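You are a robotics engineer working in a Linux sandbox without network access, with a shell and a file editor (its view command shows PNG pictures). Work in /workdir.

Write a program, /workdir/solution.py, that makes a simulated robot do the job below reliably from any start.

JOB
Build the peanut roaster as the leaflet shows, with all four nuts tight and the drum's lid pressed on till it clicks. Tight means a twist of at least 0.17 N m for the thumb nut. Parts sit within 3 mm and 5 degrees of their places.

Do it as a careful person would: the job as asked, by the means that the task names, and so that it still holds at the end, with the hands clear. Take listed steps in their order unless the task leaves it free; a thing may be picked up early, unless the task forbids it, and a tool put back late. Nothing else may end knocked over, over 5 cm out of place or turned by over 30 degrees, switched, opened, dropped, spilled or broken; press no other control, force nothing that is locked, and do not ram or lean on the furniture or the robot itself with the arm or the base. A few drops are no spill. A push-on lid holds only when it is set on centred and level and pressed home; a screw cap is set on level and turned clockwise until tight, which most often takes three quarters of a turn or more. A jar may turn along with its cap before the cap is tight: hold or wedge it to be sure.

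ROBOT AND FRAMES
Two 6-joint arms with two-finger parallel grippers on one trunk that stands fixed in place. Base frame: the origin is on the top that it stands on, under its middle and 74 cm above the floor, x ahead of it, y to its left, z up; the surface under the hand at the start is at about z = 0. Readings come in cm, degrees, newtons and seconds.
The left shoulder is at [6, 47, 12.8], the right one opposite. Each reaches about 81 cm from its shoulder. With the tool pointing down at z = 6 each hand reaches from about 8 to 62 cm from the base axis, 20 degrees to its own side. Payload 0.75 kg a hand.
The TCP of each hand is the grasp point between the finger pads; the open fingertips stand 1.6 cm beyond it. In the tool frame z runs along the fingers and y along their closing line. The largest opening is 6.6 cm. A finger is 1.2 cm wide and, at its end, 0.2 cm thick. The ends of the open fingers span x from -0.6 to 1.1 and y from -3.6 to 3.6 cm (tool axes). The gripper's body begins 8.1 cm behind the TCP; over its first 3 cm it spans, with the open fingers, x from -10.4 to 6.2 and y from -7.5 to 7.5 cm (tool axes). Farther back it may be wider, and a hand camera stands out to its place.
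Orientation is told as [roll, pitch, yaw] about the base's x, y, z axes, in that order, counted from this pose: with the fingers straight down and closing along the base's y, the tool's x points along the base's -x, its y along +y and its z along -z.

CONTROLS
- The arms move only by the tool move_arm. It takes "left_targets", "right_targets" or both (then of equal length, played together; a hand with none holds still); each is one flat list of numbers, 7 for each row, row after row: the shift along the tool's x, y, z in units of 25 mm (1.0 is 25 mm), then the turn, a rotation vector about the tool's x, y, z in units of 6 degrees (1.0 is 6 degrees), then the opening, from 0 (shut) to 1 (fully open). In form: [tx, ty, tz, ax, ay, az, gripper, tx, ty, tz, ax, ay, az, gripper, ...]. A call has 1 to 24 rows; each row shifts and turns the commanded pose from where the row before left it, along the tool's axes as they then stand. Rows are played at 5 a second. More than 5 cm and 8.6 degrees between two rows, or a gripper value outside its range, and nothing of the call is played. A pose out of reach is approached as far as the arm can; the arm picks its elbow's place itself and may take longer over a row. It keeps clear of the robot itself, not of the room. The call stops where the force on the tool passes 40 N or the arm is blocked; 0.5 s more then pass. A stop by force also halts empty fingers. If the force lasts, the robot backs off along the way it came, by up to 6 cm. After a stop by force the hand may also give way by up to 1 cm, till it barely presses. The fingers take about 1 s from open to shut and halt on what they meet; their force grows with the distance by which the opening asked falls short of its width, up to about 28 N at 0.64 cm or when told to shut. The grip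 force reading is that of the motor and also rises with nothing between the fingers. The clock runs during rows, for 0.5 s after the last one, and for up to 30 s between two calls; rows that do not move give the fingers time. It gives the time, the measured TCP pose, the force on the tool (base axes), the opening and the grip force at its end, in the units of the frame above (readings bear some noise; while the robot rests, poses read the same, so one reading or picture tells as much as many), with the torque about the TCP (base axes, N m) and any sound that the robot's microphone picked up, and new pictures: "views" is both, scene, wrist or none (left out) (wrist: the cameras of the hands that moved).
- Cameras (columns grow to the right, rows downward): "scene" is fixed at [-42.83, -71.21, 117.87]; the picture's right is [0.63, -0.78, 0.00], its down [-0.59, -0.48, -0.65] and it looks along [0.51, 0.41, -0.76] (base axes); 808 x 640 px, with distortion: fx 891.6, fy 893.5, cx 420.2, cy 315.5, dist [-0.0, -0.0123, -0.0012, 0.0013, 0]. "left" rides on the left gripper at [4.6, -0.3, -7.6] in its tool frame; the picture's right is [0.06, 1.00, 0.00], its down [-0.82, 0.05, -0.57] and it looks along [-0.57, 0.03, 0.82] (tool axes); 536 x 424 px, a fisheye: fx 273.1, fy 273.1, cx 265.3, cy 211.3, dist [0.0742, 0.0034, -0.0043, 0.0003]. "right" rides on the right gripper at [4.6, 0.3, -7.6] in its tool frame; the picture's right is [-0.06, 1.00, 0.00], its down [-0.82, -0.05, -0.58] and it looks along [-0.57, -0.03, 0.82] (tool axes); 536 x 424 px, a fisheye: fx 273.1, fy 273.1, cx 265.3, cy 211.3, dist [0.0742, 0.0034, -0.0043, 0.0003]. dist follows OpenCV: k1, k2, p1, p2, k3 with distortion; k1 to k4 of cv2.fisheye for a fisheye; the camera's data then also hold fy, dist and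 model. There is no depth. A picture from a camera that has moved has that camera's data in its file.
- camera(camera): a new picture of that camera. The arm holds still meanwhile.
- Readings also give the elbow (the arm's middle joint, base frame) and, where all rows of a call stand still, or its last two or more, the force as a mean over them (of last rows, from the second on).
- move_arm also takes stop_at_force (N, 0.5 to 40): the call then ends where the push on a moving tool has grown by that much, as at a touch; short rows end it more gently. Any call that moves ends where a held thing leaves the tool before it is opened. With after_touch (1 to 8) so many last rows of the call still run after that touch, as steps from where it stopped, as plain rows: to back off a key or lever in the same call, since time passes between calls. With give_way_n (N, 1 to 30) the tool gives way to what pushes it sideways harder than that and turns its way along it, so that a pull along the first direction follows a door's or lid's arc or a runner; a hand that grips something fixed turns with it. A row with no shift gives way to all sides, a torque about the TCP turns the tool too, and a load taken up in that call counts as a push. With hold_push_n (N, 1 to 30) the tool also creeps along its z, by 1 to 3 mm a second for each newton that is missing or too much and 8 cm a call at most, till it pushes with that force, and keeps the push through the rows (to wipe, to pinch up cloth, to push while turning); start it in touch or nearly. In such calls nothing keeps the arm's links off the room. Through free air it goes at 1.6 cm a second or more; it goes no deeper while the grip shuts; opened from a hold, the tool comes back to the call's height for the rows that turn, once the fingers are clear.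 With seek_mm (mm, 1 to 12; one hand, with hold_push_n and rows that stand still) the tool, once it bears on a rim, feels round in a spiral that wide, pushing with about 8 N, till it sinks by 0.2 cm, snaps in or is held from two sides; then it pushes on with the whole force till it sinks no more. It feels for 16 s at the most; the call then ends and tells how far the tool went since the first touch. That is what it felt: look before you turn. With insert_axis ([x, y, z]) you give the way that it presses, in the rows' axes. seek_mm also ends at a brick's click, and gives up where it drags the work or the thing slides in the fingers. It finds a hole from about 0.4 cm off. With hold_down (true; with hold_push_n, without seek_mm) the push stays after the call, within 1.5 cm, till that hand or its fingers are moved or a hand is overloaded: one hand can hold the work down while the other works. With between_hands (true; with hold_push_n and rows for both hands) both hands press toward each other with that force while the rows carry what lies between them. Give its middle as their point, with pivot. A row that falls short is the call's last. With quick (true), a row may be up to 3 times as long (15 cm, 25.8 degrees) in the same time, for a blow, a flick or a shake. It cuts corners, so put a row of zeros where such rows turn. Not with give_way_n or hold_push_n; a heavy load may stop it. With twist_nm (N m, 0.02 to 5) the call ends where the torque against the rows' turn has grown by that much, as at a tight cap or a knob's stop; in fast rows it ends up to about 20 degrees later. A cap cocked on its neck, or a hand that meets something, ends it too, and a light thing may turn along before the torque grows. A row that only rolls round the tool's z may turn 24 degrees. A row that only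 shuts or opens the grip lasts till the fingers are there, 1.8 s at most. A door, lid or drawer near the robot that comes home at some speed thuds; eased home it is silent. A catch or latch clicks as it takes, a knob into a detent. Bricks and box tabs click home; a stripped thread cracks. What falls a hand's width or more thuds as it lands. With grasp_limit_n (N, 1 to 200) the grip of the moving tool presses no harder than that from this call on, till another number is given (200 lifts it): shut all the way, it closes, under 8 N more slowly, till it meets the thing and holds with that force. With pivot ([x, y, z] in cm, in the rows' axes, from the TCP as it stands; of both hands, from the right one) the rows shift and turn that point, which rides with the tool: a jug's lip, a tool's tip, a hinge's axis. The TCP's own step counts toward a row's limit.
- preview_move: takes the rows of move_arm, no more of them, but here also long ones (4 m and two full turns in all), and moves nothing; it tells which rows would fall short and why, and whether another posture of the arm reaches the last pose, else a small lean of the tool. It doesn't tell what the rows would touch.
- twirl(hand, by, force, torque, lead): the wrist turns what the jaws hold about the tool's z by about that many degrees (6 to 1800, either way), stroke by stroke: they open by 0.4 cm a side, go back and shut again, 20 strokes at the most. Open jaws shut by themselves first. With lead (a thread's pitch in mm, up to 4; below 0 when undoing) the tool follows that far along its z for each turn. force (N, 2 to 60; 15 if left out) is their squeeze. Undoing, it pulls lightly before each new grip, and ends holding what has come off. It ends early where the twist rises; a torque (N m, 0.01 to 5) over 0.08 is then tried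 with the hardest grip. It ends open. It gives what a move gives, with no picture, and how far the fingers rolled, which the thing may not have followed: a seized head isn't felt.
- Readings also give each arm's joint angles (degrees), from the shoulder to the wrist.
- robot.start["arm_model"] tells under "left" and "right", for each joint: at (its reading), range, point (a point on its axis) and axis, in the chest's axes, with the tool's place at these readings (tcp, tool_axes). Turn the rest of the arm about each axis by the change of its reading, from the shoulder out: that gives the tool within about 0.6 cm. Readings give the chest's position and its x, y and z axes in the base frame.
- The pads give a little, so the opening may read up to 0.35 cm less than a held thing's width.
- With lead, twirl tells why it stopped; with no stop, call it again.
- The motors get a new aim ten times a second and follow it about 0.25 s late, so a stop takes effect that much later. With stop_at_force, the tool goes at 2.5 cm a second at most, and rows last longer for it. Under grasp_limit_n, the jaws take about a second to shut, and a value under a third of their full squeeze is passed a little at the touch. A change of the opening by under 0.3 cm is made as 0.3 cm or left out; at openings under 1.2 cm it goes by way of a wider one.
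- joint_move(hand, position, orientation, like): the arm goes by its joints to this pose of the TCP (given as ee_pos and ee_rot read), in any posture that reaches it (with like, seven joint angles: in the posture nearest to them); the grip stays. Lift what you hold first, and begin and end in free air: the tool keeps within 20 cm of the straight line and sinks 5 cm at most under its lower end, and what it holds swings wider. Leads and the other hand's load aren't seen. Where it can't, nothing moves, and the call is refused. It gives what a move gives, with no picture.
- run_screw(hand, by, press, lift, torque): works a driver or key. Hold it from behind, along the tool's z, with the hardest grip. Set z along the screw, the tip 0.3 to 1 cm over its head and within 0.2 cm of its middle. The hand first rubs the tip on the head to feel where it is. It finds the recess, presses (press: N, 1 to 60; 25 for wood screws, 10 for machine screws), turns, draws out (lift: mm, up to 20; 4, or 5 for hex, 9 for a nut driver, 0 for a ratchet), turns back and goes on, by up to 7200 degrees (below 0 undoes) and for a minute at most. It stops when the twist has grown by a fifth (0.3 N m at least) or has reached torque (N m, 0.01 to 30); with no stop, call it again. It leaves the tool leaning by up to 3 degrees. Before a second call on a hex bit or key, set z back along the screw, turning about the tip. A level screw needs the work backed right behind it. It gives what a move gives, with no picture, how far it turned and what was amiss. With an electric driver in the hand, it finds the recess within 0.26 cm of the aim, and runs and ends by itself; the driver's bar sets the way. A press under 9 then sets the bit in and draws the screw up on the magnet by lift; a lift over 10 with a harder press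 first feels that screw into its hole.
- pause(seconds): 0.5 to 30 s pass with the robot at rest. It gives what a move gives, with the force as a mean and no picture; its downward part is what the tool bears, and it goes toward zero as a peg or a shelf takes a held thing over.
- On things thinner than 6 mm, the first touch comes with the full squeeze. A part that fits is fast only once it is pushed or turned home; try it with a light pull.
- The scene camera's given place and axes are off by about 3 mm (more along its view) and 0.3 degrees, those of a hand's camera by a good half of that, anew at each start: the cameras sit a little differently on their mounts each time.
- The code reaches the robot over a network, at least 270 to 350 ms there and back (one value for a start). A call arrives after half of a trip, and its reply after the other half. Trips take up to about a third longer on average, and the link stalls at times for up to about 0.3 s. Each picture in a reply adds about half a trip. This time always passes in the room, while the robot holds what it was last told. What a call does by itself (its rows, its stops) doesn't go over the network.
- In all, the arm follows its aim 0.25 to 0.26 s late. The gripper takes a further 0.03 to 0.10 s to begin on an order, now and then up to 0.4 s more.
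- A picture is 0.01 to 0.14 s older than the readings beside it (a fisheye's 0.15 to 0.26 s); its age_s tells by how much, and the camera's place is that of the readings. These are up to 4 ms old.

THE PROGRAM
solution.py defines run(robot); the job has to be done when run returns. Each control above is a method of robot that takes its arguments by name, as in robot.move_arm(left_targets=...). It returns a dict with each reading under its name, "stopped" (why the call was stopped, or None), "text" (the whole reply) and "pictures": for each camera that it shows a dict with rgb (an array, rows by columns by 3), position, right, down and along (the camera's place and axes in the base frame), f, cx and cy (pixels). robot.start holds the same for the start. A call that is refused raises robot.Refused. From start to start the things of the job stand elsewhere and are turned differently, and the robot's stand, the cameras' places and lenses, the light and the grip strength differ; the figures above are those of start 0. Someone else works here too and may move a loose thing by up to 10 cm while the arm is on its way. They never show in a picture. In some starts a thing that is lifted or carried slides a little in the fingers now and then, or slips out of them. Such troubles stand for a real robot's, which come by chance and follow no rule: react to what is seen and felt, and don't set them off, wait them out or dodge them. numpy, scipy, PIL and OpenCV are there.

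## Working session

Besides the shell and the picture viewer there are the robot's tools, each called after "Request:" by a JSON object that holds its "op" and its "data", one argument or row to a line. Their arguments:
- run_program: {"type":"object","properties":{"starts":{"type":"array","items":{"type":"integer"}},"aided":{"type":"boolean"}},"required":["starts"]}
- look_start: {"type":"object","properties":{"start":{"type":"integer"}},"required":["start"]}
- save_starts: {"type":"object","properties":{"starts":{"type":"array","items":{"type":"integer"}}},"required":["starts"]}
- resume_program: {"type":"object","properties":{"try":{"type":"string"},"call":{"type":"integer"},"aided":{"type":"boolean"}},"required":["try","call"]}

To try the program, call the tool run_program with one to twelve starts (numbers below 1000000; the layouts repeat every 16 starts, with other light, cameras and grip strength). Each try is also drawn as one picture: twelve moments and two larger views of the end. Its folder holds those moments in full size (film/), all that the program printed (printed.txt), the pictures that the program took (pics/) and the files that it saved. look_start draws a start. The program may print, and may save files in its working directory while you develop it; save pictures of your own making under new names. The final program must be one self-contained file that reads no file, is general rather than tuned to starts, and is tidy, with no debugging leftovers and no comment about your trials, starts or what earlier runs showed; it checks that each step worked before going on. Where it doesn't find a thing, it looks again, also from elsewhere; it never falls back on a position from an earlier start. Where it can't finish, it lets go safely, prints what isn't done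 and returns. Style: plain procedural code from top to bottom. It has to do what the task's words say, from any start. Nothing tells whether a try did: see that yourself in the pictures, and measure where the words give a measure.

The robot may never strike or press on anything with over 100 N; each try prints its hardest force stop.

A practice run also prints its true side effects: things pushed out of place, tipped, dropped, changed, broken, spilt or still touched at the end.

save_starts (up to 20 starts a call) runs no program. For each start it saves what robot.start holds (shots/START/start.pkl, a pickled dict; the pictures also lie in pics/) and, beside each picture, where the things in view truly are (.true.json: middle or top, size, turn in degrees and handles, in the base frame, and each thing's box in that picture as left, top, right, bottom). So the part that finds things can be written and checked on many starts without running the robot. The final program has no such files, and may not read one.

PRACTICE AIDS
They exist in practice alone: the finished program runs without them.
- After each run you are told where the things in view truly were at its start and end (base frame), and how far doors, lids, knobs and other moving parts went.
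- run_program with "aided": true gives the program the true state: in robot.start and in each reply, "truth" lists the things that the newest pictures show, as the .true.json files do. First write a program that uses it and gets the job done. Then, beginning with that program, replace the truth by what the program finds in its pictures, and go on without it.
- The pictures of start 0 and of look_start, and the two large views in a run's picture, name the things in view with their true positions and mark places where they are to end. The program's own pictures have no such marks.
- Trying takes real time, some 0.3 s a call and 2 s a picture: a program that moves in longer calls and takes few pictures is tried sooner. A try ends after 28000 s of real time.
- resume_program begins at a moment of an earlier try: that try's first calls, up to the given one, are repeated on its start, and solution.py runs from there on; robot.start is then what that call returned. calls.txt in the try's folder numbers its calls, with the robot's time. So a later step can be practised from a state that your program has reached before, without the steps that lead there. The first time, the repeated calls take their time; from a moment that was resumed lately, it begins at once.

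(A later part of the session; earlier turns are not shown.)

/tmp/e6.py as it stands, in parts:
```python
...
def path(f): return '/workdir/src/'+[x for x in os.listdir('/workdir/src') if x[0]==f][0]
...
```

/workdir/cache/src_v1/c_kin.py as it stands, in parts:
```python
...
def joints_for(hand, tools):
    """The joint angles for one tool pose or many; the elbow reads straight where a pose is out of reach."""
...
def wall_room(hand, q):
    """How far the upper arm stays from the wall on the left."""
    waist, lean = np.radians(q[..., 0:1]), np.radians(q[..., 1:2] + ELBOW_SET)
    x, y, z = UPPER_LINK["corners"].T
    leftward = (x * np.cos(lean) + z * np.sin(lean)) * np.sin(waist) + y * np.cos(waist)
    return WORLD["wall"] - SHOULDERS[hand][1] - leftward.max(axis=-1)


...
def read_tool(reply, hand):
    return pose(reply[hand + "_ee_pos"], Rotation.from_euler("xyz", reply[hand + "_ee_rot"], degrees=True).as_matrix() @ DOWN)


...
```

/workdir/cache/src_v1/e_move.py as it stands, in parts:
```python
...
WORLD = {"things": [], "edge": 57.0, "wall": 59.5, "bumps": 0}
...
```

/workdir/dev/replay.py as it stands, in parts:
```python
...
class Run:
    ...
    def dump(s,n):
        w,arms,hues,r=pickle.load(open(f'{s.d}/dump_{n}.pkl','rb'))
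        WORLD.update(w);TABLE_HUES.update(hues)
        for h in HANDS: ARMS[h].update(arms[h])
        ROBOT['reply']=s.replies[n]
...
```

```bash
cd /workdir && sed -n 548,566p runs/025_start19/notes.txt | cut -c1-260; cat > /tmp/blk.py <<'EOF'
exec(open('/workdir/dev/replay.py').read())
import glob
for name,ns in (('025_start19',[671]),('022_start9',[1135]),('019_start0',[659,661])):
    try:
        L=pickle.load(open(f'/workdir/runs/{name}/log.pkl','rb'))
    except Exception as e:
        print(name,e);continue
    ds=sorted(glob.glob(f'/workdir/runs/{name}/dump_*.pkl'))
    if ds:
        w,arms,hues,r=pickle.load(open(ds[0],'rb'));print(name,'wall',w.get('wall'),'edge',w.get('edge'));WORLD['wall']=w.get('wall',59.5)
    for n in ns:
        for k in range(n-3,n+3):
            nm,kw,r=L['calls'][k-1]
            if 'left_ee_pos' in r:
                q=joints_for('left',read_tool(r,'left'))
                print(k,nm,q,'elbow',r['left_elbow'],'room %.2f'%wall_room('left',q),r['left_ee_pos'],r['left_ft_force'],r['stopped'])
EOF
python /tmp/blk.py
```

```text
[660 1165s]   firm 28 [0.   0.01 0.03 0.02 0.21 0.26 0.33] 2.14 
[662 1168s] look nut merit 0.78 0.51 moved [-0.   -0.   -0.   -0.15  0.01 -0.01]
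[662 1168s] c [0.28 0.07] 7.57 lead -0.29 Tz -0.04 w 3.33 0.00 [] [([30.0, -2.1], -89.0)] []
[665 1172s]   firm -10 [0.   0.06 0.36] 2.14 
[669 1175s] base 0.59 [0. 0. 0.]
[669 1175s]   cam left 0.59 4272 [-0.03 -0.02  0.01 -0.1   0.06 -0.07]
[669 1175s]   cam right 0.48 3554 [-0.    0.05 -0.1  -0.32  0.42  0.13]
[669 1175s] NUT HEIGHT 6.94 0.53
[670 1178s] CHECKPOINT ('done', 'nut')
[670 1178s] PICK nut left [18.55 38.51  0.02] 1.93 final w 2.40
[671 1178s] STOPPED move_arm stopped in row 11 (left hand): the arm was blocked (upper arm on something outside); the commanded pose is now the measured one
[672 1184s] TROUBLE the left arm did not arrive: stopped in row 11 (left hand): the arm was blocked (upper arm on something outside); the commanded pose is now the measured one
[672 1184s] PICK nut left [18.55 38.51  0.02] 5.36 final w 2.40
[675 1188s] look nut merit 0.83 0.54 moved [ 0.01  0.05  0.03  0.24 -0.92 -0.07]
[678 1191s] look nut merit 0.81 0.51 moved [ 0.01 -0.03  0.03 -0.21 -0.32 -0.05]
[678 1191s] reach nut [ 0.12  0.14 -1.37 -0.4   0.24 -0.21] [0.6, -0.7, 1.2]
[679 1194s] TROUBLE the nut was not where it had been seen
[687 1203s] FOUND nut 0.85 [18.67 38.58 -0.03] tilt 2.52 true [ 0.5 -0.1 -0.1] tilt 0
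[687 1203s] PICK nut left [18.67 38.58 -0.03] 12.79 stopover w 2.40
025_start19 wall 59.0 edge 57.5
670 pause [-38.91  35.1   57.82 -49.11  97.75  48.25] elbow [23.19, 33.1, 33.9] room 10.58 [34.53, 4.75, 19.59] [-3.8, 4.3, -1.1] None
671 move_arm [-32.38 -26.95 143.24  -1.6   70.45   4.73] elbow [-1.01, 51.38, 42.17] room 0.53 [19.46, 37.84, 9.13] [-0.5, 1.6, -1.6] stopped in row 11 (left hand): the arm was blocked (upper arm on something outside); the commanded pose is now the measured one
672 move_arm [-33.46 -15.32 126.56 -10.68  75.67  13.55] elbow [4.21, 48.19, 43.3] room 3.67 [23.63, 31.05, 12.93] [-2.4, 1.5, -0.5] None
673 joint_move [-33.47 -15.25 126.5  -10.77  75.69  13.67] elbow [4.21, 48.19, 43.3] room 3.69 [23.63, 31.01, 12.93] [0.6, -1.0, -0.7] None
022_start9 wall 65.5 edge 63.0
1132 move_arm [-42.12 -40.18 148.25  -0.94  71.64 130.17] elbow [-4.98, 56.88, 39.6] room 1.04 [16.04, 37.5, 10.29] [-0.1, -1.2, 3.2] None
1133 move_arm [-41.41 -39.73 149.25  -1.34  70.26 131.64] elbow [-4.9, 56.69, 39.69] room 1.35 [16.03, 37.57, 9.69] [-0.7, -0.1, 3.1] None
1135 move_arm [-41.54 -40.99 139.22  -1.28  83.52 130.73] elbow [-5.4, 57.1, 39.4] room 0.96 [16.11, 37.45, 15.1] [0.0, -0.2, -0.5] stopped in row 5 (left hand): the arm was blocked (upper arm on something outside); the commanded pose is now the measured one
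1136 joint_move [-41.55 -40.96 139.21  -1.28  83.5  130.73] elbow [-5.4, 57.1, 39.4] room 0.97 [16.12, 37.44, 15.1] [0.1, -0.2, 0.9] None
1137 move_arm [-37.46 -20.01 123.54   4.07  92.8  106.89] elbow [2.3, 49.9, 43.02] room 8.18 [21.86, 36.63, 16.89] [-1.5, 1.8, -1.8] None
656 move_arm [ -42.11   31.75   56.51  -15.32   89.77 -115.09] elbow [21.48, 33.0, 35.18] room 16.77 [40.67, 8.55, 16.84] [5.9, -5.9, 0.3] None
659 move_arm [-62.23 -22.31 118.92   0.62  81.69 -23.11] elbow [3.31, 52.21, 42.79] room 4.62 [17.61, 25.41, 19.4] [-1.5, 0.7, -1.3] stopped in row 17 (left hand): the arm was blocked (upper arm on something outside); the commanded pose is now the measured one
660 joint_move [-62.33 -22.32 118.92   0.75  81.66 -23.23] elbow [3.31, 52.21, 42.79] room 4.61 [17.62, 25.4, 19.41] [0.7, -0.4, 0.2] None
661 move_arm [-62.34 -22.39 121.8    1.15  81.3  -18.81] elbow [3.31, 52.21, 42.79] room 4.58 [17.23, 26.43, 17.94] [0.5, 1.1, -2.3] stopped in row 3 (left hand): the arm was blocked (upper arm on something outside); the commanded pose is now the measured one
659 move_arm [-62.23 -22.31 118.92   0.62  81.69 -23.11] elbow [3.31, 52.21, 42.79] room 4.62 [17.61, 25.41, 19.4] [-1.5, 0.7, -1.3] stopped in row 17 (left hand): the arm was blocked (upper arm on something outside); the commanded pose is now the measured one
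660 joint_move [-62.33 -22.32 118.92   0.75  81.66 -23.23] elbow [3.31, 52.21, 42.79] room 4.61 [17.62, 25.4, 19.41] [0.7, -0.4, 0.2] None
661 move_arm [-62.34 -22.39 121.8    1.15  81.3  -18.81] elbow [3.31, 52.21, 42.79] room 4.58 [17.23, 26.43, 17.94] [0.5, 1.1, -2.3] stopped in row 3 (left hand): the arm was blocked (upper arm on something outside); the commanded pose is now the measured one
662 joint_move [-62.37 -22.39 121.77   1.15  81.32 -18.85] elbow [3.31, 52.21, 42.79] room 4.58 [17.22, 26.42, 17.95] [-0.3, 0.1, -0.6] None
663 move_arm [-62.35 -22.35 124.12   1.84  81.11 -15.23] elbow [3.31, 52.21, 42.79] room 4.59 [16.99, 27.39, 16.76] [1.6, -2.5, -2.6] stopped in row 3 (left hand): the arm was blocked (upper arm on something outside); the commanded pose is now the measured one
```

```bash
cd /workdir && ls runs/031_start67/pics | wc -l; ls runs/031_start67/pics | grep scene | head -50; ls shots/3 shots/3/pics
```

```text
674
000_scene.json
000_scene.png
049_scene.json
049_scene.png
1029_scene.json
1029_scene.png
151_scene.json
151_scene.png
186_scene.json
186_scene.png
194_scene.json
194_scene.png
567_scene.json
567_scene.png
711_scene.json
711_scene.png
869_scene.json
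869_scene.png
880_scene.json
880_scene.png
shots/3:
pics
start.pkl

shots/3/pics:
000_left.json
000_left.png
000_left.true.json
000_right.json
000_right.png
000_right.true.json
000_scene.json
000_scene.png
000_scene.true.json
```

View /workdir/runs/031_start67/pics/711_scene.png

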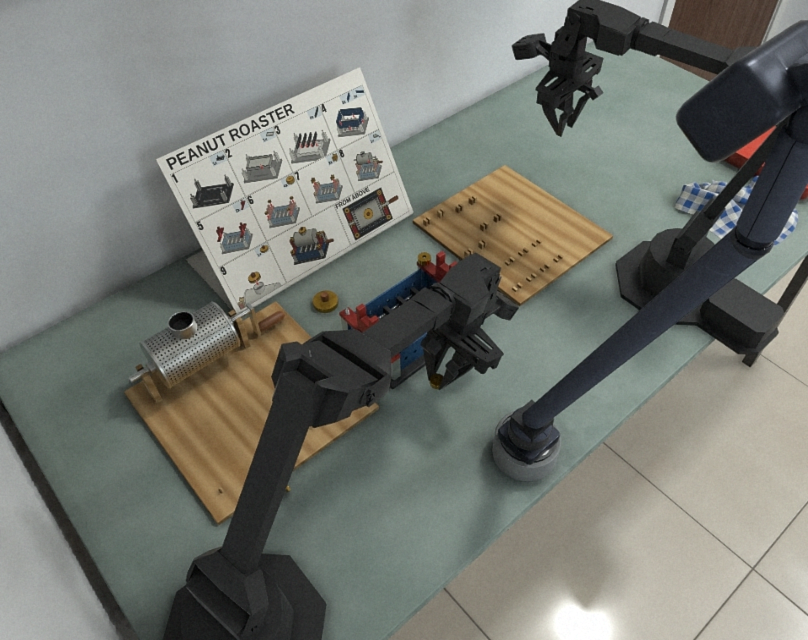

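```bash
cd /workdir && cat > /tmp/blk2.py <<'EOF'
exec(open('/workdir/dev/replay.py').read())
import glob
rows=[]
for d in sorted(glob.glob('/workdir/runs/0*')):
    if not os.path.exists(d+'/log.pkl'): continue
    name=os.path.basename(d)
    if 'start' not in name: continue
    try: st=int(name.split('start')[1].split('_')[0])
    except: continue
    try: L=pickle.load(open(d+'/log.pkl','rb'))
    except Exception as e: continue
    if not isinstance(L,dict) or 'calls' not in L: continue
    edge=None
    for f in sorted(glob.glob(d+'/dump_*.pkl'))[:1]:
        try: edge=pickle.load(open(f,'rb'))[0].get('edge')
        except Exception as e: pass
    WORLD['wall']=0
    Q=[];B=[]
    for c in L['calls']:
        r=c[2]
        if isinstance(r,dict) and 'left_ee_pos' in r:
            Q.append(joints_for('left',read_tool(r,'left')));B.append('upper arm' in (r['stopped'] or ''))
    if not Q: continue
    Q=np.array(Q);B=np.array(B);y=-wall_room('left',Q)
    i=y.argmax()
    rows.append((st%16,name,edge,Q,B))
    print(st%16,name,'edge',edge,'max y %.1f'%y[i],Q[i,:3],'blocks',B.sum(), [(Q[k,:2].round(1).tolist(),round(y[k],1)) for k in np.nonzero(B)[0][:2]])
pickle.dump(rows,open('/tmp/blk_rows.pkl','wb'))
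EOF
python /tmp/blk2.py | sort -n | cut -c1-170
```

```text
0 007_start0 edge None max y 55.2 [-55.34  -9.79  95.01] blocks 0 []
0 008_start0 edge None max y 55.2 [-55.3   -9.98  95.34] blocks 0 []
0 009_start0 edge None max y 52.6 [-30.75   1.84 126.79] blocks 0 []
0 010_start0 edge None max y 52.5 [-10.53 -15.41 104.54] blocks 0 []
0 011_start0 edge None max y 52.4 [-10.16 -14.27 104.49] blocks 0 []
0 012_start0 edge None max y 54.0 [-91.22  -5.53 116.57] blocks 0 []
0 015_start0 edge None max y 48.2 [-52.98  31.7   68.52] blocks 0 []
0 016_start0 edge None max y 54.0 [-91.08  -5.6  116.6 ] blocks 0 []
0 017_start0 edge None max y 52.4 [-10.16 -15.17 104.86] blocks 0 []
0 019_start0 edge None max y 61.0 [-63.97 -22.27 128.95] blocks 11 [([-62.2, -22.3], np.float64(60.9)), ([-62.3, -22.4], np.float64(60.9))]
0 023_start0 edge None max y 52.4 [-10.17 -14.3  104.43] blocks 0 []
0 025_start16 edge None max y 57.1 [-67.14 -14.22 109.22] blocks 0 []
0 028_start48 edge 57.5 max y 59.0 [-56.49 -18.96 139.56] blocks 0 []
0 029_start48 edge 57.5 max y 57.2 [-67.16 -14.34 110.19] blocks 0 []
0 030_start48 edge None max y 57.2 [-67.31 -14.28 110.62] blocks 0 []
1 007_start1 edge None max y 55.3 [-54.69 -10.81  95.95] blocks 0 []
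1 010_start1 edge None max y 55.3 [-54.74 -10.8   95.97] blocks 0 []
1 011_start1 edge None max y 52.4 [ -9.63 -14.66 105.24] blocks 0 []
1 012_start1 edge None max y 54.4 [-67.6   -4.05 122.99] blocks 0 []
1 016_start1 edge None max y 58.9 [-75.66 -17.46 120.76] blocks 0 []
1 019_start1 edge None max y 55.3 [-46.62 -11.94 116.42] blocks 0 []
1 020_start1 edge 62.5 max y 55.3 [-44.92 -12.3  102.52] blocks 0 []
1 021_start1 edge 62.5 max y 59.3 [-48.11 -21.64 139.86] blocks 0 []
1 025_start17 edge 62.5 max y 59.4 [-28.68 -34.58 137.52] blocks 0 []
1 028_start49 edge None max y 58.9 [-49.67 -20.32 140.22] blocks 0 []
1 029_start49 edge None max y 59.1 [-50.49 -20.43 140.12] blocks 0 []
1 030_start49 edge None max y 59.5 [-50.77 -21.43 139.89] blocks 0 []
2 007_start2 edge None max y 55.3 [-54.9  -10.76  95.93] blocks 0 []
2 010_start2 edge None max y 55.3 [-54.82 -10.63  95.78] blocks 0 []
2 016_start2 edge None max y 55.4 [-56.25 -11.1   96.79] blocks 0 []
2 018_start2 edge None max y 55.0 [-65.08  -7.45 105.59] blocks 0 []
2 019_start2 edge None max y 53.3 [-25.74  -9.9  126.72] blocks 0 []
2 020_start2 edge 62.5 max y 59.9 [-94.51 -19.9  118.13] blocks 0 []
2 024_start2 edge 62.5 max y 56.1 [-21.31 -27.79 142.69] blocks 0 []
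3 007_start3 edge None max y 55.3 [-55.3  -10.52  96.13] blocks 0 []
3 020_start3 edge 57.5 max y 57.8 [-35.36 -22.54 143.44] blocks 0 []
3 025_start19 edge 57.5 max y 59.2 [-44.32 -22.56 111.44] blocks 1 [([-32.4, -26.9], np.float64(58.5))]
4 007_start4 edge None max y 55.4 [-54.5  -11.12  96.16] blocks 0 []
4 008_start4 edge None max y 55.4 [-54.52 -11.13  96.27] blocks 0 []
4 009_start4 edge None max y 53.6 [-21.6  -14.73 107.32] blocks 0 []
4 010_start4 edge None max y 54.5 [-67.73  -4.59 118.03] blocks 0 []
4 011_start4 edge None max y 52.3 [ -9.11 -14.59 104.83] blocks 0 []
4 012_start4 edge None max y 61.1 [-54.62 -24.29 124.86] blocks 0 []
4 016_start4 edge None max y 61.1 [-54.75 -24.26 124.71] blocks 0 []
4 019_start4 edge None max y 54.2 [-54.35  -3.34 107.86] blocks 0 []
4 028_start52 edge 63.0 max y 60.6 [-55.51 -22.99 124.58] blocks 0 []
4 029_start52 edge None max y 60.7 [-55.55 -23.11 124.41] blocks 0 []
4 030_start52 edge None max y 60.7 [-55.56 -23.02 124.22] blocks 0 []
5 007_start5 edge None max y 55.3 [-54.71 -10.87  96.16] blocks 0 []
5 022_start5 edge 63.0 max y 61.1 [-70.82 -21.97 118.37] blocks 0 []
5 024_start5 edge 63.0 max y 56.5 [-65.27 -13.04 126.74] blocks 0 []
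5 028_start53 edge 63.0 max y 58.1 [-90.78 -16.79 130.48] blocks 0 []
5 029_start53 edge 63.0 max y 54.8 [-51.38  -8.16 122.61] blocks 0 []
5 030_start53 edge None max y 54.8 [-51.17  -8.31 122.73] blocks 0 []
6 007_start6 edge None max y 55.3 [-55.51 -10.2   95.93] blocks 0 []
6 022_start6 edge 62.5 max y 60.3 [-50.69 -23.29 140.9 ] blocks 0 []
6 025_start22 edge 62.5 max y 61.1 [-45.43 -27.57 132.26] blocks 0 []
7 007_start7 edge None max y 55.3 [-55.23 -10.41  95.77] blocks 0 []
7 022_start7 edge 63.0 max y 64.0 [-65.33 -28.77 142.62] blocks 0 []
7 024_start7 edge 63.0 max y 58.6 [-91.72 -17.6  110.81] blocks 0 []
7 028_start55 edge 63.0 max y 60.4 [-69.08 -20.69 122.28] blocks 0 []
8 007_start8 edge None max y 55.3 [-54.97 -10.96  96.25] blocks 0 []
8 022_start8 edge 62.5 max y 59.8 [-43.85 -24.66 133.4 ] blocks 0 []
8 024_start8 edge 62.5 max y 56.1 [-92.47 -12.97 128.01] blocks 0 []
9 007_start9 edge None max y 55.3 [-54.56 -10.67  96.43] blocks 0 []
9 022_start9 edge 63.0 max y 64.6 [-42.09 -40.76 147.15] blocks 1 [([-41.5, -41.0], np.float64(64.5))]
9 024_start9 edge 63.0 max y 62.4 [-39.73 -35.03 150.44] blocks 0 []
9 028_start57 edge 63.0 max y 64.7 [-79.52 -29.08 145.92] blocks 0 []
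10 007_start10 edge None max y 55.3 [-55.27 -10.3   95.74] blocks 0 []
10 022_start10 edge 62.5 max y 59.4 [-49.72 -21.31 139.88] blocks 0 []
10 025_start26 edge 62.5 max y 59.6 [-45.37 -23.32 137.23] blocks 0 []
11 007_start11 edge None max y 55.3 [-54.64 -11.01  96.25] blocks 0 []
11 022_start11 edge 57.5 max y 59.6 [-56.49 -20.48 121.6 ] blocks 0 []
11 024_start11 edge 57.5 max y 59.1 [-51.18 -20.31 141.  ] blocks 0 []
11 028_start59 edge 57.5 max y 58.9 [-55.23 -19.05 120.03] blocks 0 []
11 029_start59 edge 57.5 max y 55.8 [-50.06 -12.62 132.02] blocks 0 []
11 030_start59 edge 57.5 max y 55.9 [-49.34 -13.08 132.68] blocks 0 []
12 020_start12 edge 62.5 max y 58.8 [-48.72 -20.17 121.53] blocks 0 []
12 025_start28 edge 63.0 max y 61.1 [-97.03 -21.91 120.31] blocks 0 []
12 028_start60 edge 63.0 max y 58.7 [-50.08 -19.5  121.7 ] blocks 0 []
12 029_start60 edge None max y 58.8 [-49.66 -19.87 121.41] blocks 0 []
12 030_start60 edge None max y 58.8 [-49.67 -19.85 121.33] blocks 0 []
13 022_start13 edge 62.5 max y 62.6 [-57.49 -27.19 144.14] blocks 0 []
13 025_start29 edge 62.5 max y 62.7 [-56.71 -27.65 144.18] blocks 0 []
13 028_start61 edge 62.5 max y 63.2 [-60.13 -27.85 144.73] blocks 0 []
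13 029_start61 edge 62.5 max y 60.3 [-46.17 -25.01 142.65] blocks 0 []
13 030_start61 edge None max y 60.4 [-46.49 -25.03 142.19] blocks 0 []
14 024_start14 edge 62.5 max y 55.2 [-55.61  -9.98  95.07] blocks 0 []
14 025_start30 edge 62.5 max y 62.1 [-65.76 -24.54 133.85] blocks 0 []
14 028_start62 edge 63.0 max y 62.0 [-64.51 -24.53 126.61] blocks 0 []
14 029_start62 edge None max y 54.0 [-56.39  -1.65 116.98] blocks 0 []
14 030_start30 edge None max y 62.1 [-66.15 -24.53 133.7 ] blocks 0 []
15 024_start15 edge 62.5 max y 61.2 [-57.74 -23.75 125.03] blocks 0 []
```

```bash
cd /workdir && cat dev/mock.py | cut -c1-220; cat dev/hook.py | cut -c1-200; grep -n "wall" src/*.py | cut -c1-190; nproc
```

```text
"""Runs solution.py on an ideal robot with stubbed vision, to catch slips in the code: mock.py <start with cached survey>"""
import sys,pickle,os,time,traceback,numpy as np
st=int(sys.argv[1]);os.makedirs('/tmp/mock',exist_ok=True);os.chdir('/tmp/mock')
if os.path.exists('notes.txt'): os.remove('notes.txt')
G={};exec(compile(open('/workdir/solution.py').read(),'solution.py','exec'),G);globals().update({k:v for k,v in G.items() if k[:2]!='__'})
start=pickle.load(open(f'/workdir/shots/{st}/start.pkl','rb'))
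class Mock:
    class Refused(Exception): pass
    def __init__(s):
        s.start=start;s.T={h:read_tool(start,h) for h in HANDS};s.w={h:6.6 for h in HANDS};s.t=0
    def reply(s,dt):
        s.t+=dt;r=dict(start,time=s.t,stopped=None,text='chest axes',pictures={},truth=[])
        for h in HANDS:
            q=joints_for(h,s.T[h]);q=q+droop(h,q,ARMS[h]['way']);T=tool_at(h,q)
            r[h+'_ee_pos']=T[:3,3].tolist();r[h+'_ee_rot']=Rotation.from_matrix(T[:3,:3]@DOWN).as_euler('xyz',degrees=True).tolist();r[h+'_grip_width']=s.w[h]
        f=sys._getframe()
        while f:
            if f.f_code.co_name=='press_lid' and f.f_locals.get('depth',0)>1: r['text']+='\nheard: snap'
            if f.f_code.co_name=='firm_stroke' and f.f_locals.get('roll',-99)>0:
                for h in HANDS: r[h+'_ft_torque']=[0,0,.4]
            f=f.f_back
        s.last=r;return r
    def move_arm(s,**k):
        for h in HANDS:
            if h+'_targets' in k:
                rows=np.array(k[h+'_targets']).reshape(-1,7);assert 1<=len(rows)<=24
                for row in rows:
                    d=row[:6]*ROW_UNITS
                    assert norm(d[:3])<=5 and (norm(d[3:])<=8.6 or (norm(d[:5])<1e-6 and abs(d[5])<=24)) and 0<=row[6]<=1,row
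                    s.T[h]=s.T[h]@step_pose(d);w=row[6]*6.6
                    if w<0.1:
                        f=sys._getframe()
                        while f and 'grasp' not in f.f_locals: f=f.f_back
                        w=(ARMS[h]['held']['width'] if ARMS[h]['held'] else f.f_locals['grasp'].get('width',2.4) if f else 2.4)-0.05
                    s.w[h]=w
        return s.reply(len(rows)/5+.8)
    def joint_move(s,hand,position,orientation,like=None):
        s.T[hand]=pose(position,Rotation.from_euler('xyz',orientation,degrees=True).as_matrix()@DOWN);return s.reply(1)
    def pause(s,seconds): return s.reply(seconds)
    def twirl(s,**k): return s.reply(10)
    def camera(s,camera):
        p=dict(start['pictures'][camera])
        if camera!='scene':
            C=read_tool(s.last,camera)@ARMS[camera]['told mount'];p.update(position=C[:3,3],right=C[:3,0],down=C[:3,1],along=C[:3,2])
        return {'pictures':{camera:p}}
real_fit=G['fit_shape']
def fake_fit(views,shape,frame,doubt,blockers=(),spreads=(1,),prior=None,axes=np.eye(3)):
    r=real_fit(views,shape,frame,doubt,blockers,(1,),prior,axes);return dict(r,pose=frame if prior is None else prior,score=0.75)
G['fit_shape']=fake_fit;G['slide_jointly']=lambda views,maps,shape,frame,*a,**k:(0.5,frame);G['colour_fit']=lambda *a:0.8
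G['checkpoint']=lambda tag:None
if len(sys.argv)>2: exec(open(sys.argv[2]).read())
G['run'](Mock())
_w=G['work_ends_in']
def w(hand,seat,watched):
    if ARMS[hand]['held']['part']['kind'] in PANELS:
        t=observe(hand,seat,watched);ease_tilt(hand,t,np.array([1.4,0]));print('eased',ends_of(hand,t)[:,2],offset(hand,t))
        swing_in(hand,t,np.array([1.4,0]),0);print('swung',ends_of(hand,t)[:,2],offset(hand,t))
    return _w(hand,seat,watched)
G['work_ends_in']=w
src/b_models.py:22:    wall = [box(-7.25, 7.25, 4.11, 4.4, 0.38, 1.38)]
src/b_models.py:23:    wall += [box(a, b, 4.11, 4.4, 1.38, 2) for a, b in zip(cuts[::2], cuts[1::2])]
src/b_models.py:25:    return make_shape([box(-7.25, 7.25, -4.4, 4.4, 0, 0.38)] + mirrored(wall, [1]) + mirrored([end], [0]))
src/c_kin.py:41:def wall_room(hand, q):
src/c_kin.py:42:    """How far the upper arm stays from the wall on the left."""
src/c_kin.py:46:    return WORLD["wall"] - SHOULDERS[hand][1] - leftward.max(axis=-1)
src/c_kin.py:58:    return np.all((q > JOINT_LOW) & (q < JOINT_HIGH), axis=-1) & (wall_room(hand, q) > 0.3)
src/e_move.py:15:WORLD = {"things": [], "edge": 57.0, "wall": 59.5, "bumps": 0}
src/e_move.py:181:    if not np.all((corners > JOINT_LOW - 8) & (corners < JOINT_HIGH + 3)) or wall_room(hand, corners).min() < -0.5:
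src/h_plan.py:36:    fixed = [(TABLE, np.eye(4)), (BACK_WALL, np.eye(4)), (POLE, np.eye(4)), (WALL, shift(y=WORLD["wall"]))]
src/h_plan.py:51:    return np.where(within_reach(hand, q) & (room > -0.5), cost + np.exp(-np.abs(wall_room(hand, q))) + 4 * np.exp(-room), np.inf)
src/h_plan.py:67:    wall, foot = wall_room(hand, np.array(steps)), body_room(hand, tools)
src/h_plan.py:68:    if wall.min() < min(wall[0], 0.1) - 0.1 or foot.min() < min(foot[0], foot[-1], 1.7) - 0.2:
src/i_act.py:34:    WORLD["wall"] = WORLD["edge"] + 2.5
src/i_act.py:86:    WORLD["wall"] -= 1.0 * (hand == "left" and "upper arm" in ROBOT["reply"]["stopped"])
2
```

```bash
cd /workdir && sed -n '/^def settle_drum/,/^def [a-z_]*lid/p' src/k_build.py | head -150; cat runs/031_start6[4-9]/printed.txt runs/031_start7*/printed.txt | grep drum
```

```text
def settle_drum(lid):
    """See that the drum stays upright and in the middle with its lid on, and else set it so."""
    for number in range(6):
        call("pause", seconds=3)
        measure_lid(lid)
        along, rolled = drum_miss(lid)
        if abs(along) < 0.18 + 0.02 * number and abs(rolled) < 3.5 + 0.2 * number:
            print("The lid has clicked home; the drum lies %.1f mm and %.0f degrees from its place." % (10 * abs(along), abs(rolled)))
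            return
        plan = plan_for(lid, [nearest_target("lid", drum_upright() @ LID_SEAT, lid["pose"])], False)
        if number < 5 and plan["cost"] < np.inf and take(lid, plan):
            roll_upright(plan["hand"], 30 + 3 * number)
            let_go(plan)
    print("The drum does not stay upright in the middle of its bearings.")


# ---------------------------------------------------------------- the job


def beside_slots(kind):
    """How a panel lies from its seat where one of its ends, or both, stand beside the posts."""
    ends = ((1, 0), (0, 1), (1, 1), (-1, 0), (0, -1), (-1, -1))
    return [shift(y=0.57 * (one + two)) @ spin(z=np.degrees(0.57 * (one - two) / HALF_SPANS[kind])) for one, two in ends]


def sits_right(part, seat, views):
    """Whether the views show the part in its seat; if so it counts as mounted from now on."""
    kind = part["kind"]
    register(views, [(SHAPES[kind], part["pose"])])
    part["pose"] = target = nearest_target(kind, seat_now(kind, seat, views), part["pose"])
    if kind == "drum":
        target = target @ spin(x=-drum_roll(apply(target, 5 * UP))) @ spin(x=fit_drum(views))
        part["pose"] = by_its_crank(part, views)
    fit = refit(views, part, LOOSELY)
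    others = [refit(views, part, LOOSELY, target @ wrong) for wrong in beside_slots(kind)] if kind in PANELS else []
    fit = max([fit] + others, key=lambda each: each["score"] + 0.05 * (each is fit))
    in_view = shift(z=4.5 * (kind in PANELS))
    part["pose"], miss = fit["pose"], pose_step(inv(target @ in_view) @ fit["pose"] @ in_view)
    note("RESULT", kind, fit["score"], round(fit["length"]), miss)
    farthest, most_turned = {"drum": (0.5, 5), "nut": (0.5, 10)}.get(kind, (0.25, 5))
    if fit["score"] < (0.35 if kind in PANELS else 0.3) or norm(miss[:3]) > farthest or norm(miss[3:]) > most_turned:
        return False
    on_base = inv(base()["pose"]) @ fit["pose"]
    part.update(seat=on_base, meant=seat if kind == "drum" else nearest_target(kind, seat, on_base))
    return True


def check_seated(part, seat):
    """Look at a part that has been let go, in doubt from other sides too, and raise Trouble unless it sits in its seat."""
    part.pop("seat", None)
    if not sits_right(part, seat, both_views()) and not sits_right(part, seat, close_views(part)):
        mark_lost(part)
        raise Trouble("the %s does not sit right" % part["kind"])


def is_home(hand, seat, watched):
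    """Whether the cameras show the held part in its seat."""
    miss = offset(hand, observe(hand, seat, watched))
    return norm(miss[:2]) < 0.4 and miss[2] < min(0.45, ENTRY[ARMS[hand]["held"]["part"]["kind"]])


def insert(part, plan, seat):
    """Set a held part into its seat and let go."""
    hand, kind = plan["hand"], part["kind"]
    aimed, watched = approach(hand, plan, seat)
    ROBOT["heard"], home = "", False
    try:
        target = feel_in(hand, seat, aimed, watched)
        if target is not None and kind == "lid":
            home = press_lid(hand, target)
        elif target is not None:
            home = push_home(hand, target) and (kind in PANELS or is_home(hand, seat, watched))
    finally:
        if not home and ARMS[hand]["held"]:
            rise(hand, max(ENTRY[kind] + 3 - offset(hand, aimed)[2], 2))
        elif not home:
            rise(hand, LIFT + 1)
    if not home:
        raise Trouble("the %s did not go in" % kind)
    let_go(plan)
    if kind != "lid":
        part["pose"] = target
        check_seated(part, seat)


def lies_in_seat(part, seat):
    """Whether a loose part near its seat is to be taken as sitting in it; the lid has to have been heard to snap in."""
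    kind = part["kind"]
    frame = drum_under(part["pose"]) @ LID_SEAT if kind == "lid" else base()["pose"] @ seat
    miss = pose_step(inv(nearest_target(kind, frame, part["pose"])) @ part["pose"])
    screwed = kind == "nut" and -0.9 < miss[2] < -0.2
    miss[2] *= not screwed
    part["doubts"] = part.get("doubts", 0) + 1
    return norm(miss[:3]) < 0.4 and norm(miss[3:]) < 10 and (has_snapped() if kind == "lid" else screwed or part["doubts"] % 3 > 0)


def next_in_turn(kind, seat):
    """The loose parts to choose from: one that lies at the seat, else those on the roaster, else all of the kind."""
    find_lost(kind)
    places = [(part, apply(inv(base()["pose"]), middle_of(part))) for part in loose_parts(kind)]
    at_seat = [part for part, place in places if norm(place - apply(seat, SHAPES[kind]["middle"])) < 2.5]
    on_roaster = [part for part, place in places if np.all(np.abs(place[:2]) < [10.5, 7.5])]
    return at_seat or on_roaster or loose_parts(kind)


def next_leg(kind, seat):
    """Take a part of this kind one leg of its way to the seat; gives the part once it sits there."""
    targets = targets_for(kind, base()["pose"] @ seat)
    part = next((arm["held"]["part"] for arm in ARMS.values() if arm["held"]), None)
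    if part is None:
        parts = next_in_turn(kind, seat)
        if lies_in_seat(parts[0], seat):
            parts[0]["meant"], views = seat, close_views(parts[0])
            if kind == "nut":
                measure_nut(parts[0], views)
            elif kind != "lid":
                check_seated(parts[0], seat)
            return parts[0]
        part, plan = easiest(parts, targets)
        if part is None:
            note("DRAG", kind)
            return drag(parts[0])
        note("PICK", kind, plan["hand"], part["pose"][:3, 3], plan["cost"], "final" if plan.get("final") else "handover" if "meeting" in plan else "stopover", "w", plan["grasp"]["width"])
        pick(part, plan)
    held = ARMS[holder_of(part)]["held"]
    plan = plan_for(part, targets) if part["kind"] == kind and held["failures"] < 7 else {"cost": np.inf}
    if plan["cost"] == np.inf:
        set_aside(holder_of(part))
    elif "meeting" in plan:
        hand_over(part, plan)
    elif plan["final"]:
        insert(part, plan, seat)
        return part
    else:
        put_down(part, plan)
    return None


def mount(kind, seat):
    """Bring a part of this kind to the seat and make it fast, trying again after each mishap."""
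    part, finish = None, {"nut": tighten, "drum": right_drum, "lid": settle_drum}.get(kind, lambda part: None)
    unseen = 0
    for _ in range(30):
        try:
            part = part if part and "seat" in part else next_leg(kind, seat)
            if part:
                return finish(part)
        except (Trouble, ValueError) as trouble:
            note("TROUBLE", trouble)
            print("Mishap: %s." % trouble)
The lid has clicked home; the drum lies 1.3 mm and 2 degrees from its place.
The lid has clicked home; the drum lies 1.8 mm and 3 degrees from its place.
The lid has clicked home; the drum lies 0.3 mm and 3 degrees from its place.
The lid has clicked home; the drum lies 1.3 mm and 3 degrees from its place.
The lid has clicked home; the drum lies 0.8 mm and 1 degrees from its place.
The lid has clicked home; the drum lies 1.3 mm and 2 degrees from its place.
The lid has clicked home; the drum lies 0.1 mm and 2 degrees from its place.
The lid has clicked home; the drum lies 0.1 mm and 1 degrees from its place.
The lid has clicked home; the drum lies 1.1 mm and 0 degrees from its place.
The lid has clicked home; the drum lies 0.6 mm and 0 degrees from its place.
```

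```bash
cd /workdir && cat dev/x7.py | cut -c1-200; cat dev/mk.sh; ls cache | head -80; sed -n 1,135p src/i_act.py
```

```text
def run(robot):
    begin(robot)
    try:
        if len(mounted()) == 1:
            clear_round_base()
        for kind, seat in seats_in_order()[len(mounted()) - 1:]:
            mount(kind, seat)
            checkpoint(("done", kind))
    except Trouble as trouble:
        print("Stopped:", trouble)
    clear_hands()
#!/bin/sh
cd /workdir; dev/build.sh src/[a-y]_*.py dev/cache.py dev/state.py "$@" dev/logwrap.py
1e37630f8d.pkl
216d963d22.pkl
2491a9143e.pkl
3fd4594d17.pkl
48b97f9ec8.pkl
48d4087144.pkl
57be6593de.pkl
5968558094.pkl
6307301136.pkl
69e227ca41.pkl
6e40aa5e4d.pkl
77422f94d6.pkl
83705c248a.pkl
87dcb655b7.pkl
8d766be4d6.pkl
915b70dfff.pkl
9162828df9.pkl
a1416eb2e5.pkl
b704d73635.pkl
c35f168974.pkl
c71941ed01.pkl
c7a8f93e81.pkl
d4447f5816.pkl
d5d36131d3.pkl
e30820bd79.pkl
e64fb85c26.pkl
e8d63d6c41.pkl
f4bc408b1b.pkl
ff495b30d7.pkl
final_v1.py
src_ctx10
src_ctx11
src_ctx12
src_ctx9
src_v1
st_0025c843be74.pkl
st_0036483fcea4.pkl
st_01849534d547.pkl
st_01d08fddd3c8.pkl
st_02c91c4a362e.pkl
st_0331eb16fcb3.pkl
st_03d218c3d3ed.pkl
st_041c19366213.pkl
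st_04420b582e8b.pkl
st_046d5694ca26.pkl
st_04bcb39f96a7.pkl
st_04e59e914422.pkl
st_04f26bd5b840.pkl
st_054c0a6e70a4.pkl
st_0593d55c47fb.pkl
st_0679d31818a8.pkl
st_068e66b7e42b.pkl
st_069bbcc9d7fa.pkl
st_06a0f8cd3397.pkl
st_06f941ed0b7b.pkl
st_07057809f8f0.pkl
st_072ec78585a6.pkl
st_074f0027fae4.pkl
st_0762e9e82238.pkl
st_07ac90b83bb1.pkl
st_07f022c70552.pkl
st_07fa2b07ab5a.pkl
st_0809dccc999e.pkl
st_08154da7425f.pkl
st_083acbd039ef.pkl
st_084f2b7ac03b.pkl
st_09b2bc8db72f.pkl
st_09bf92e938fc.pkl
st_09e272be033f.pkl
st_09ebb1893aa8.pkl
st_0ab6a82c9934.pkl
st_0abae00d73fb.pkl
st_0ac6124af3c4.pkl
st_0aff44cc2b54.pkl
st_0b2110c5f5c5.pkl
st_0b345aa9ab49.pkl
st_0b7a01222bd7.pkl
st_0b879ce61132.pkl
st_0b8ea60243ef.pkl
st_0ba7440cda69.pkl


# ---------------------------------------------------------------- the survey

SURVEY = np.array([[10, -15, 105, -20, 115, -15], [15, -15, 110, -25, 90, -60], [5, 25, 65, -20, 100, -85],
                   [25, -15, 110, -35, 65, -145], [35, 0, 95, 15, 105, 20], [50, 15, 75, -15, 60, -125],
                   [60, 15, 75, -10, 105, -30], [75, 10, 75, 0, 95, 75], [25, 30, 60, 35, 110, 70],
                   [25, 5, 100, 45, 60, 140], [55, -10, 95, 30, 65, 120]], float)
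SURVEY_ORDER = {"left": (10, 9, 8, 7, 6, 5, 4, 0, 1, 2, 3, 0), "right": (0, 1, 2, 3, 0, 4, 5, 6, 7, 8, 9, 10)}


def find_base():
    """Look over the table with both hands, from other places too if the base does not show; gives the views and the base's pose."""
    for aside in (0, 6, 12):
        views = []
        drive({hand: [PARK * SIGNS[hand]] for hand in HANDS})
        for numbers in zip(*(SURVEY_ORDER[hand] for hand in HANDS)):
            drive({hand: [(SURVEY[number] + [0, 0, 0, aside, 0, aside]) * SIGNS[hand]] for hand, number in zip(HANDS, numbers)})
            views += both_views()
        drive({hand: [PARK * SIGNS[hand]] for hand in HANDS})
        scene = look(None)
        frame = calibrate(views, scene)
        if frame is not None:
            return views + [scene], frame
    raise Trouble("the base is not to be seen")


def survey():
    """Calibrate the arms and find everything on the table."""
    views, frame = find_base()
    things = WORLD["things"]
    things.append({"kind": "base", "pose": frame, "seat": np.eye(4)})
    WORLD["edge"] = find_table_edge(views)
    WORLD["wall"] = WORLD["edge"] + 2.5
    things.append(find_leaflet(views, things))
    things += [find_board("rack", -1, views, things), find_board("cradle", 1, views, things)]
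    things += find_racked_panels(things[2], views, things)
    for kind, count in COUNTS.items():
        tried = {}
        for _ in range(count - len(loose_parts(kind))):
            found = find_part(kind, views, known_but(), False, tried) or find_part(kind, views, known_but(), True, tried)
            things.append(found or {"kind": kind, "pose": np.eye(4), "lost": "anywhere"})


# ---------------------------------------------------------------- carrying


def base():
    return WORLD["things"][0]


def carried_along():
    """Bring the poses of held parts up to date."""
    for hand, arm in ARMS.items():
        if arm["held"]:
            arm["held"]["part"]["pose"] = tool_now(hand) @ arm["held"]["grip"]


def mark_lost(part):
    """Note that the part has to be looked for near its last pose."""
    part.pop("seat", None)
    part["lost"] = "near"


def check_grip(hand):
    """Raise Trouble where the part has left the fingers."""
    held = ARMS[hand]["held"]
    carried_along()
    if held and (width_now(hand) < held["shut"] - max(0.12, 0.3 * held["shut"]) or "left the tool" in str(ROBOT["reply"]["stopped"])):
        ARMS[hand]["held"] = None
        mark_lost(held["part"])
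        raise Trouble("the %s slipped out" % held["part"]["kind"])


def make_way(hand, goals):
    """Send the other arm off where it stands near this one at any of these joint readings."""
    other = other_hand(hand)
    bodies = arm_bodies(other, read_joints(other))
    if min(clearance(arm_bodies(hand, q), bodies, 4) for q in goals) < 4:
        travel(other, PARK * SIGNS[other])


def back_off(hand, corners):
    """Go back a little along a way on which the arm has met something, and keep farther off from now on."""
    WORLD["bumps"] += 1
    WORLD["wall"] -= 1.0 * (hand == "left" and "upper arm" in ROBOT["reply"]["stopped"])
    steps = [corners[0]] + short_rows(hand, corners[0], corners[1:], 2.0)
    reached = np.abs(np.array(steps) - read_joints(hand)).max(axis=1).argmin()
    move(hand, steps[max(reached - 4, 0):max(reached, 1)][::-1], 2.0, learnt=False)


def travel(hand, goal):
    """Take the arm by a free way to the joint readings goal."""
    if ARMS[hand]["astray"]:
        regain_aim(hand)
    try:
        corners = route(hand, goal)
    except Trouble:
        other = other_hand(hand)
        if ARMS[other]["held"] or np.abs(read_joints(other) - PARK * SIGNS[other]).max() < 5:
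            raise
        move(other, route(other, PARK * SIGNS[other]), learnt=False)
        corners = route(hand, goal)
    ARMS[hand]["lag"], start = np.zeros(6), read_joints(hand)
    arrived = move(hand, corners)
    check_grip(hand)
    if not arrived:
        reason = ROBOT["reply"]["stopped"]
        if reason:
            back_off(hand, [start] + corners)
        raise Trouble("the %s arm did not arrive: %s" % (hand, reason or "out of reach"))
    learn_lag(hand, 0.6)


def rise(hand, height):
    """Lift the hand, straight up as far as it can; with a panel in stages, as it may jam, and then it is left where it is."""
    start, held = read_joints(hand), ARMS[hand]["held"]
    corners = [lifted(hand, start, share * height) for share in (0.25, 0.5, 0.75, 1)]
    for stage in np.split(np.array(corners), 4 if held and held["part"]["kind"] in PANELS else 1):
        move(hand, stage, 2.0, learnt=False)
        check_grip(hand)
        if held and force_now(hand)[2] < -17:
            move(hand, [start], 1.0, learnt=False)
            give_up(hand)
            raise Trouble("the %s is caught" % held["part"]["kind"])


def withdraw(hand, way):
    """Take the open fingers off a part in this direction, and lift them."""
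    if way[2] < 0.99:
        move(hand, line(hand, tool_now(hand), shift(*3 * way) @ tool_now(hand)), 1.5, learnt=False)
    rise(hand, LIFT + 1)


def look_at_part(hand, part, doubt, reach):
```

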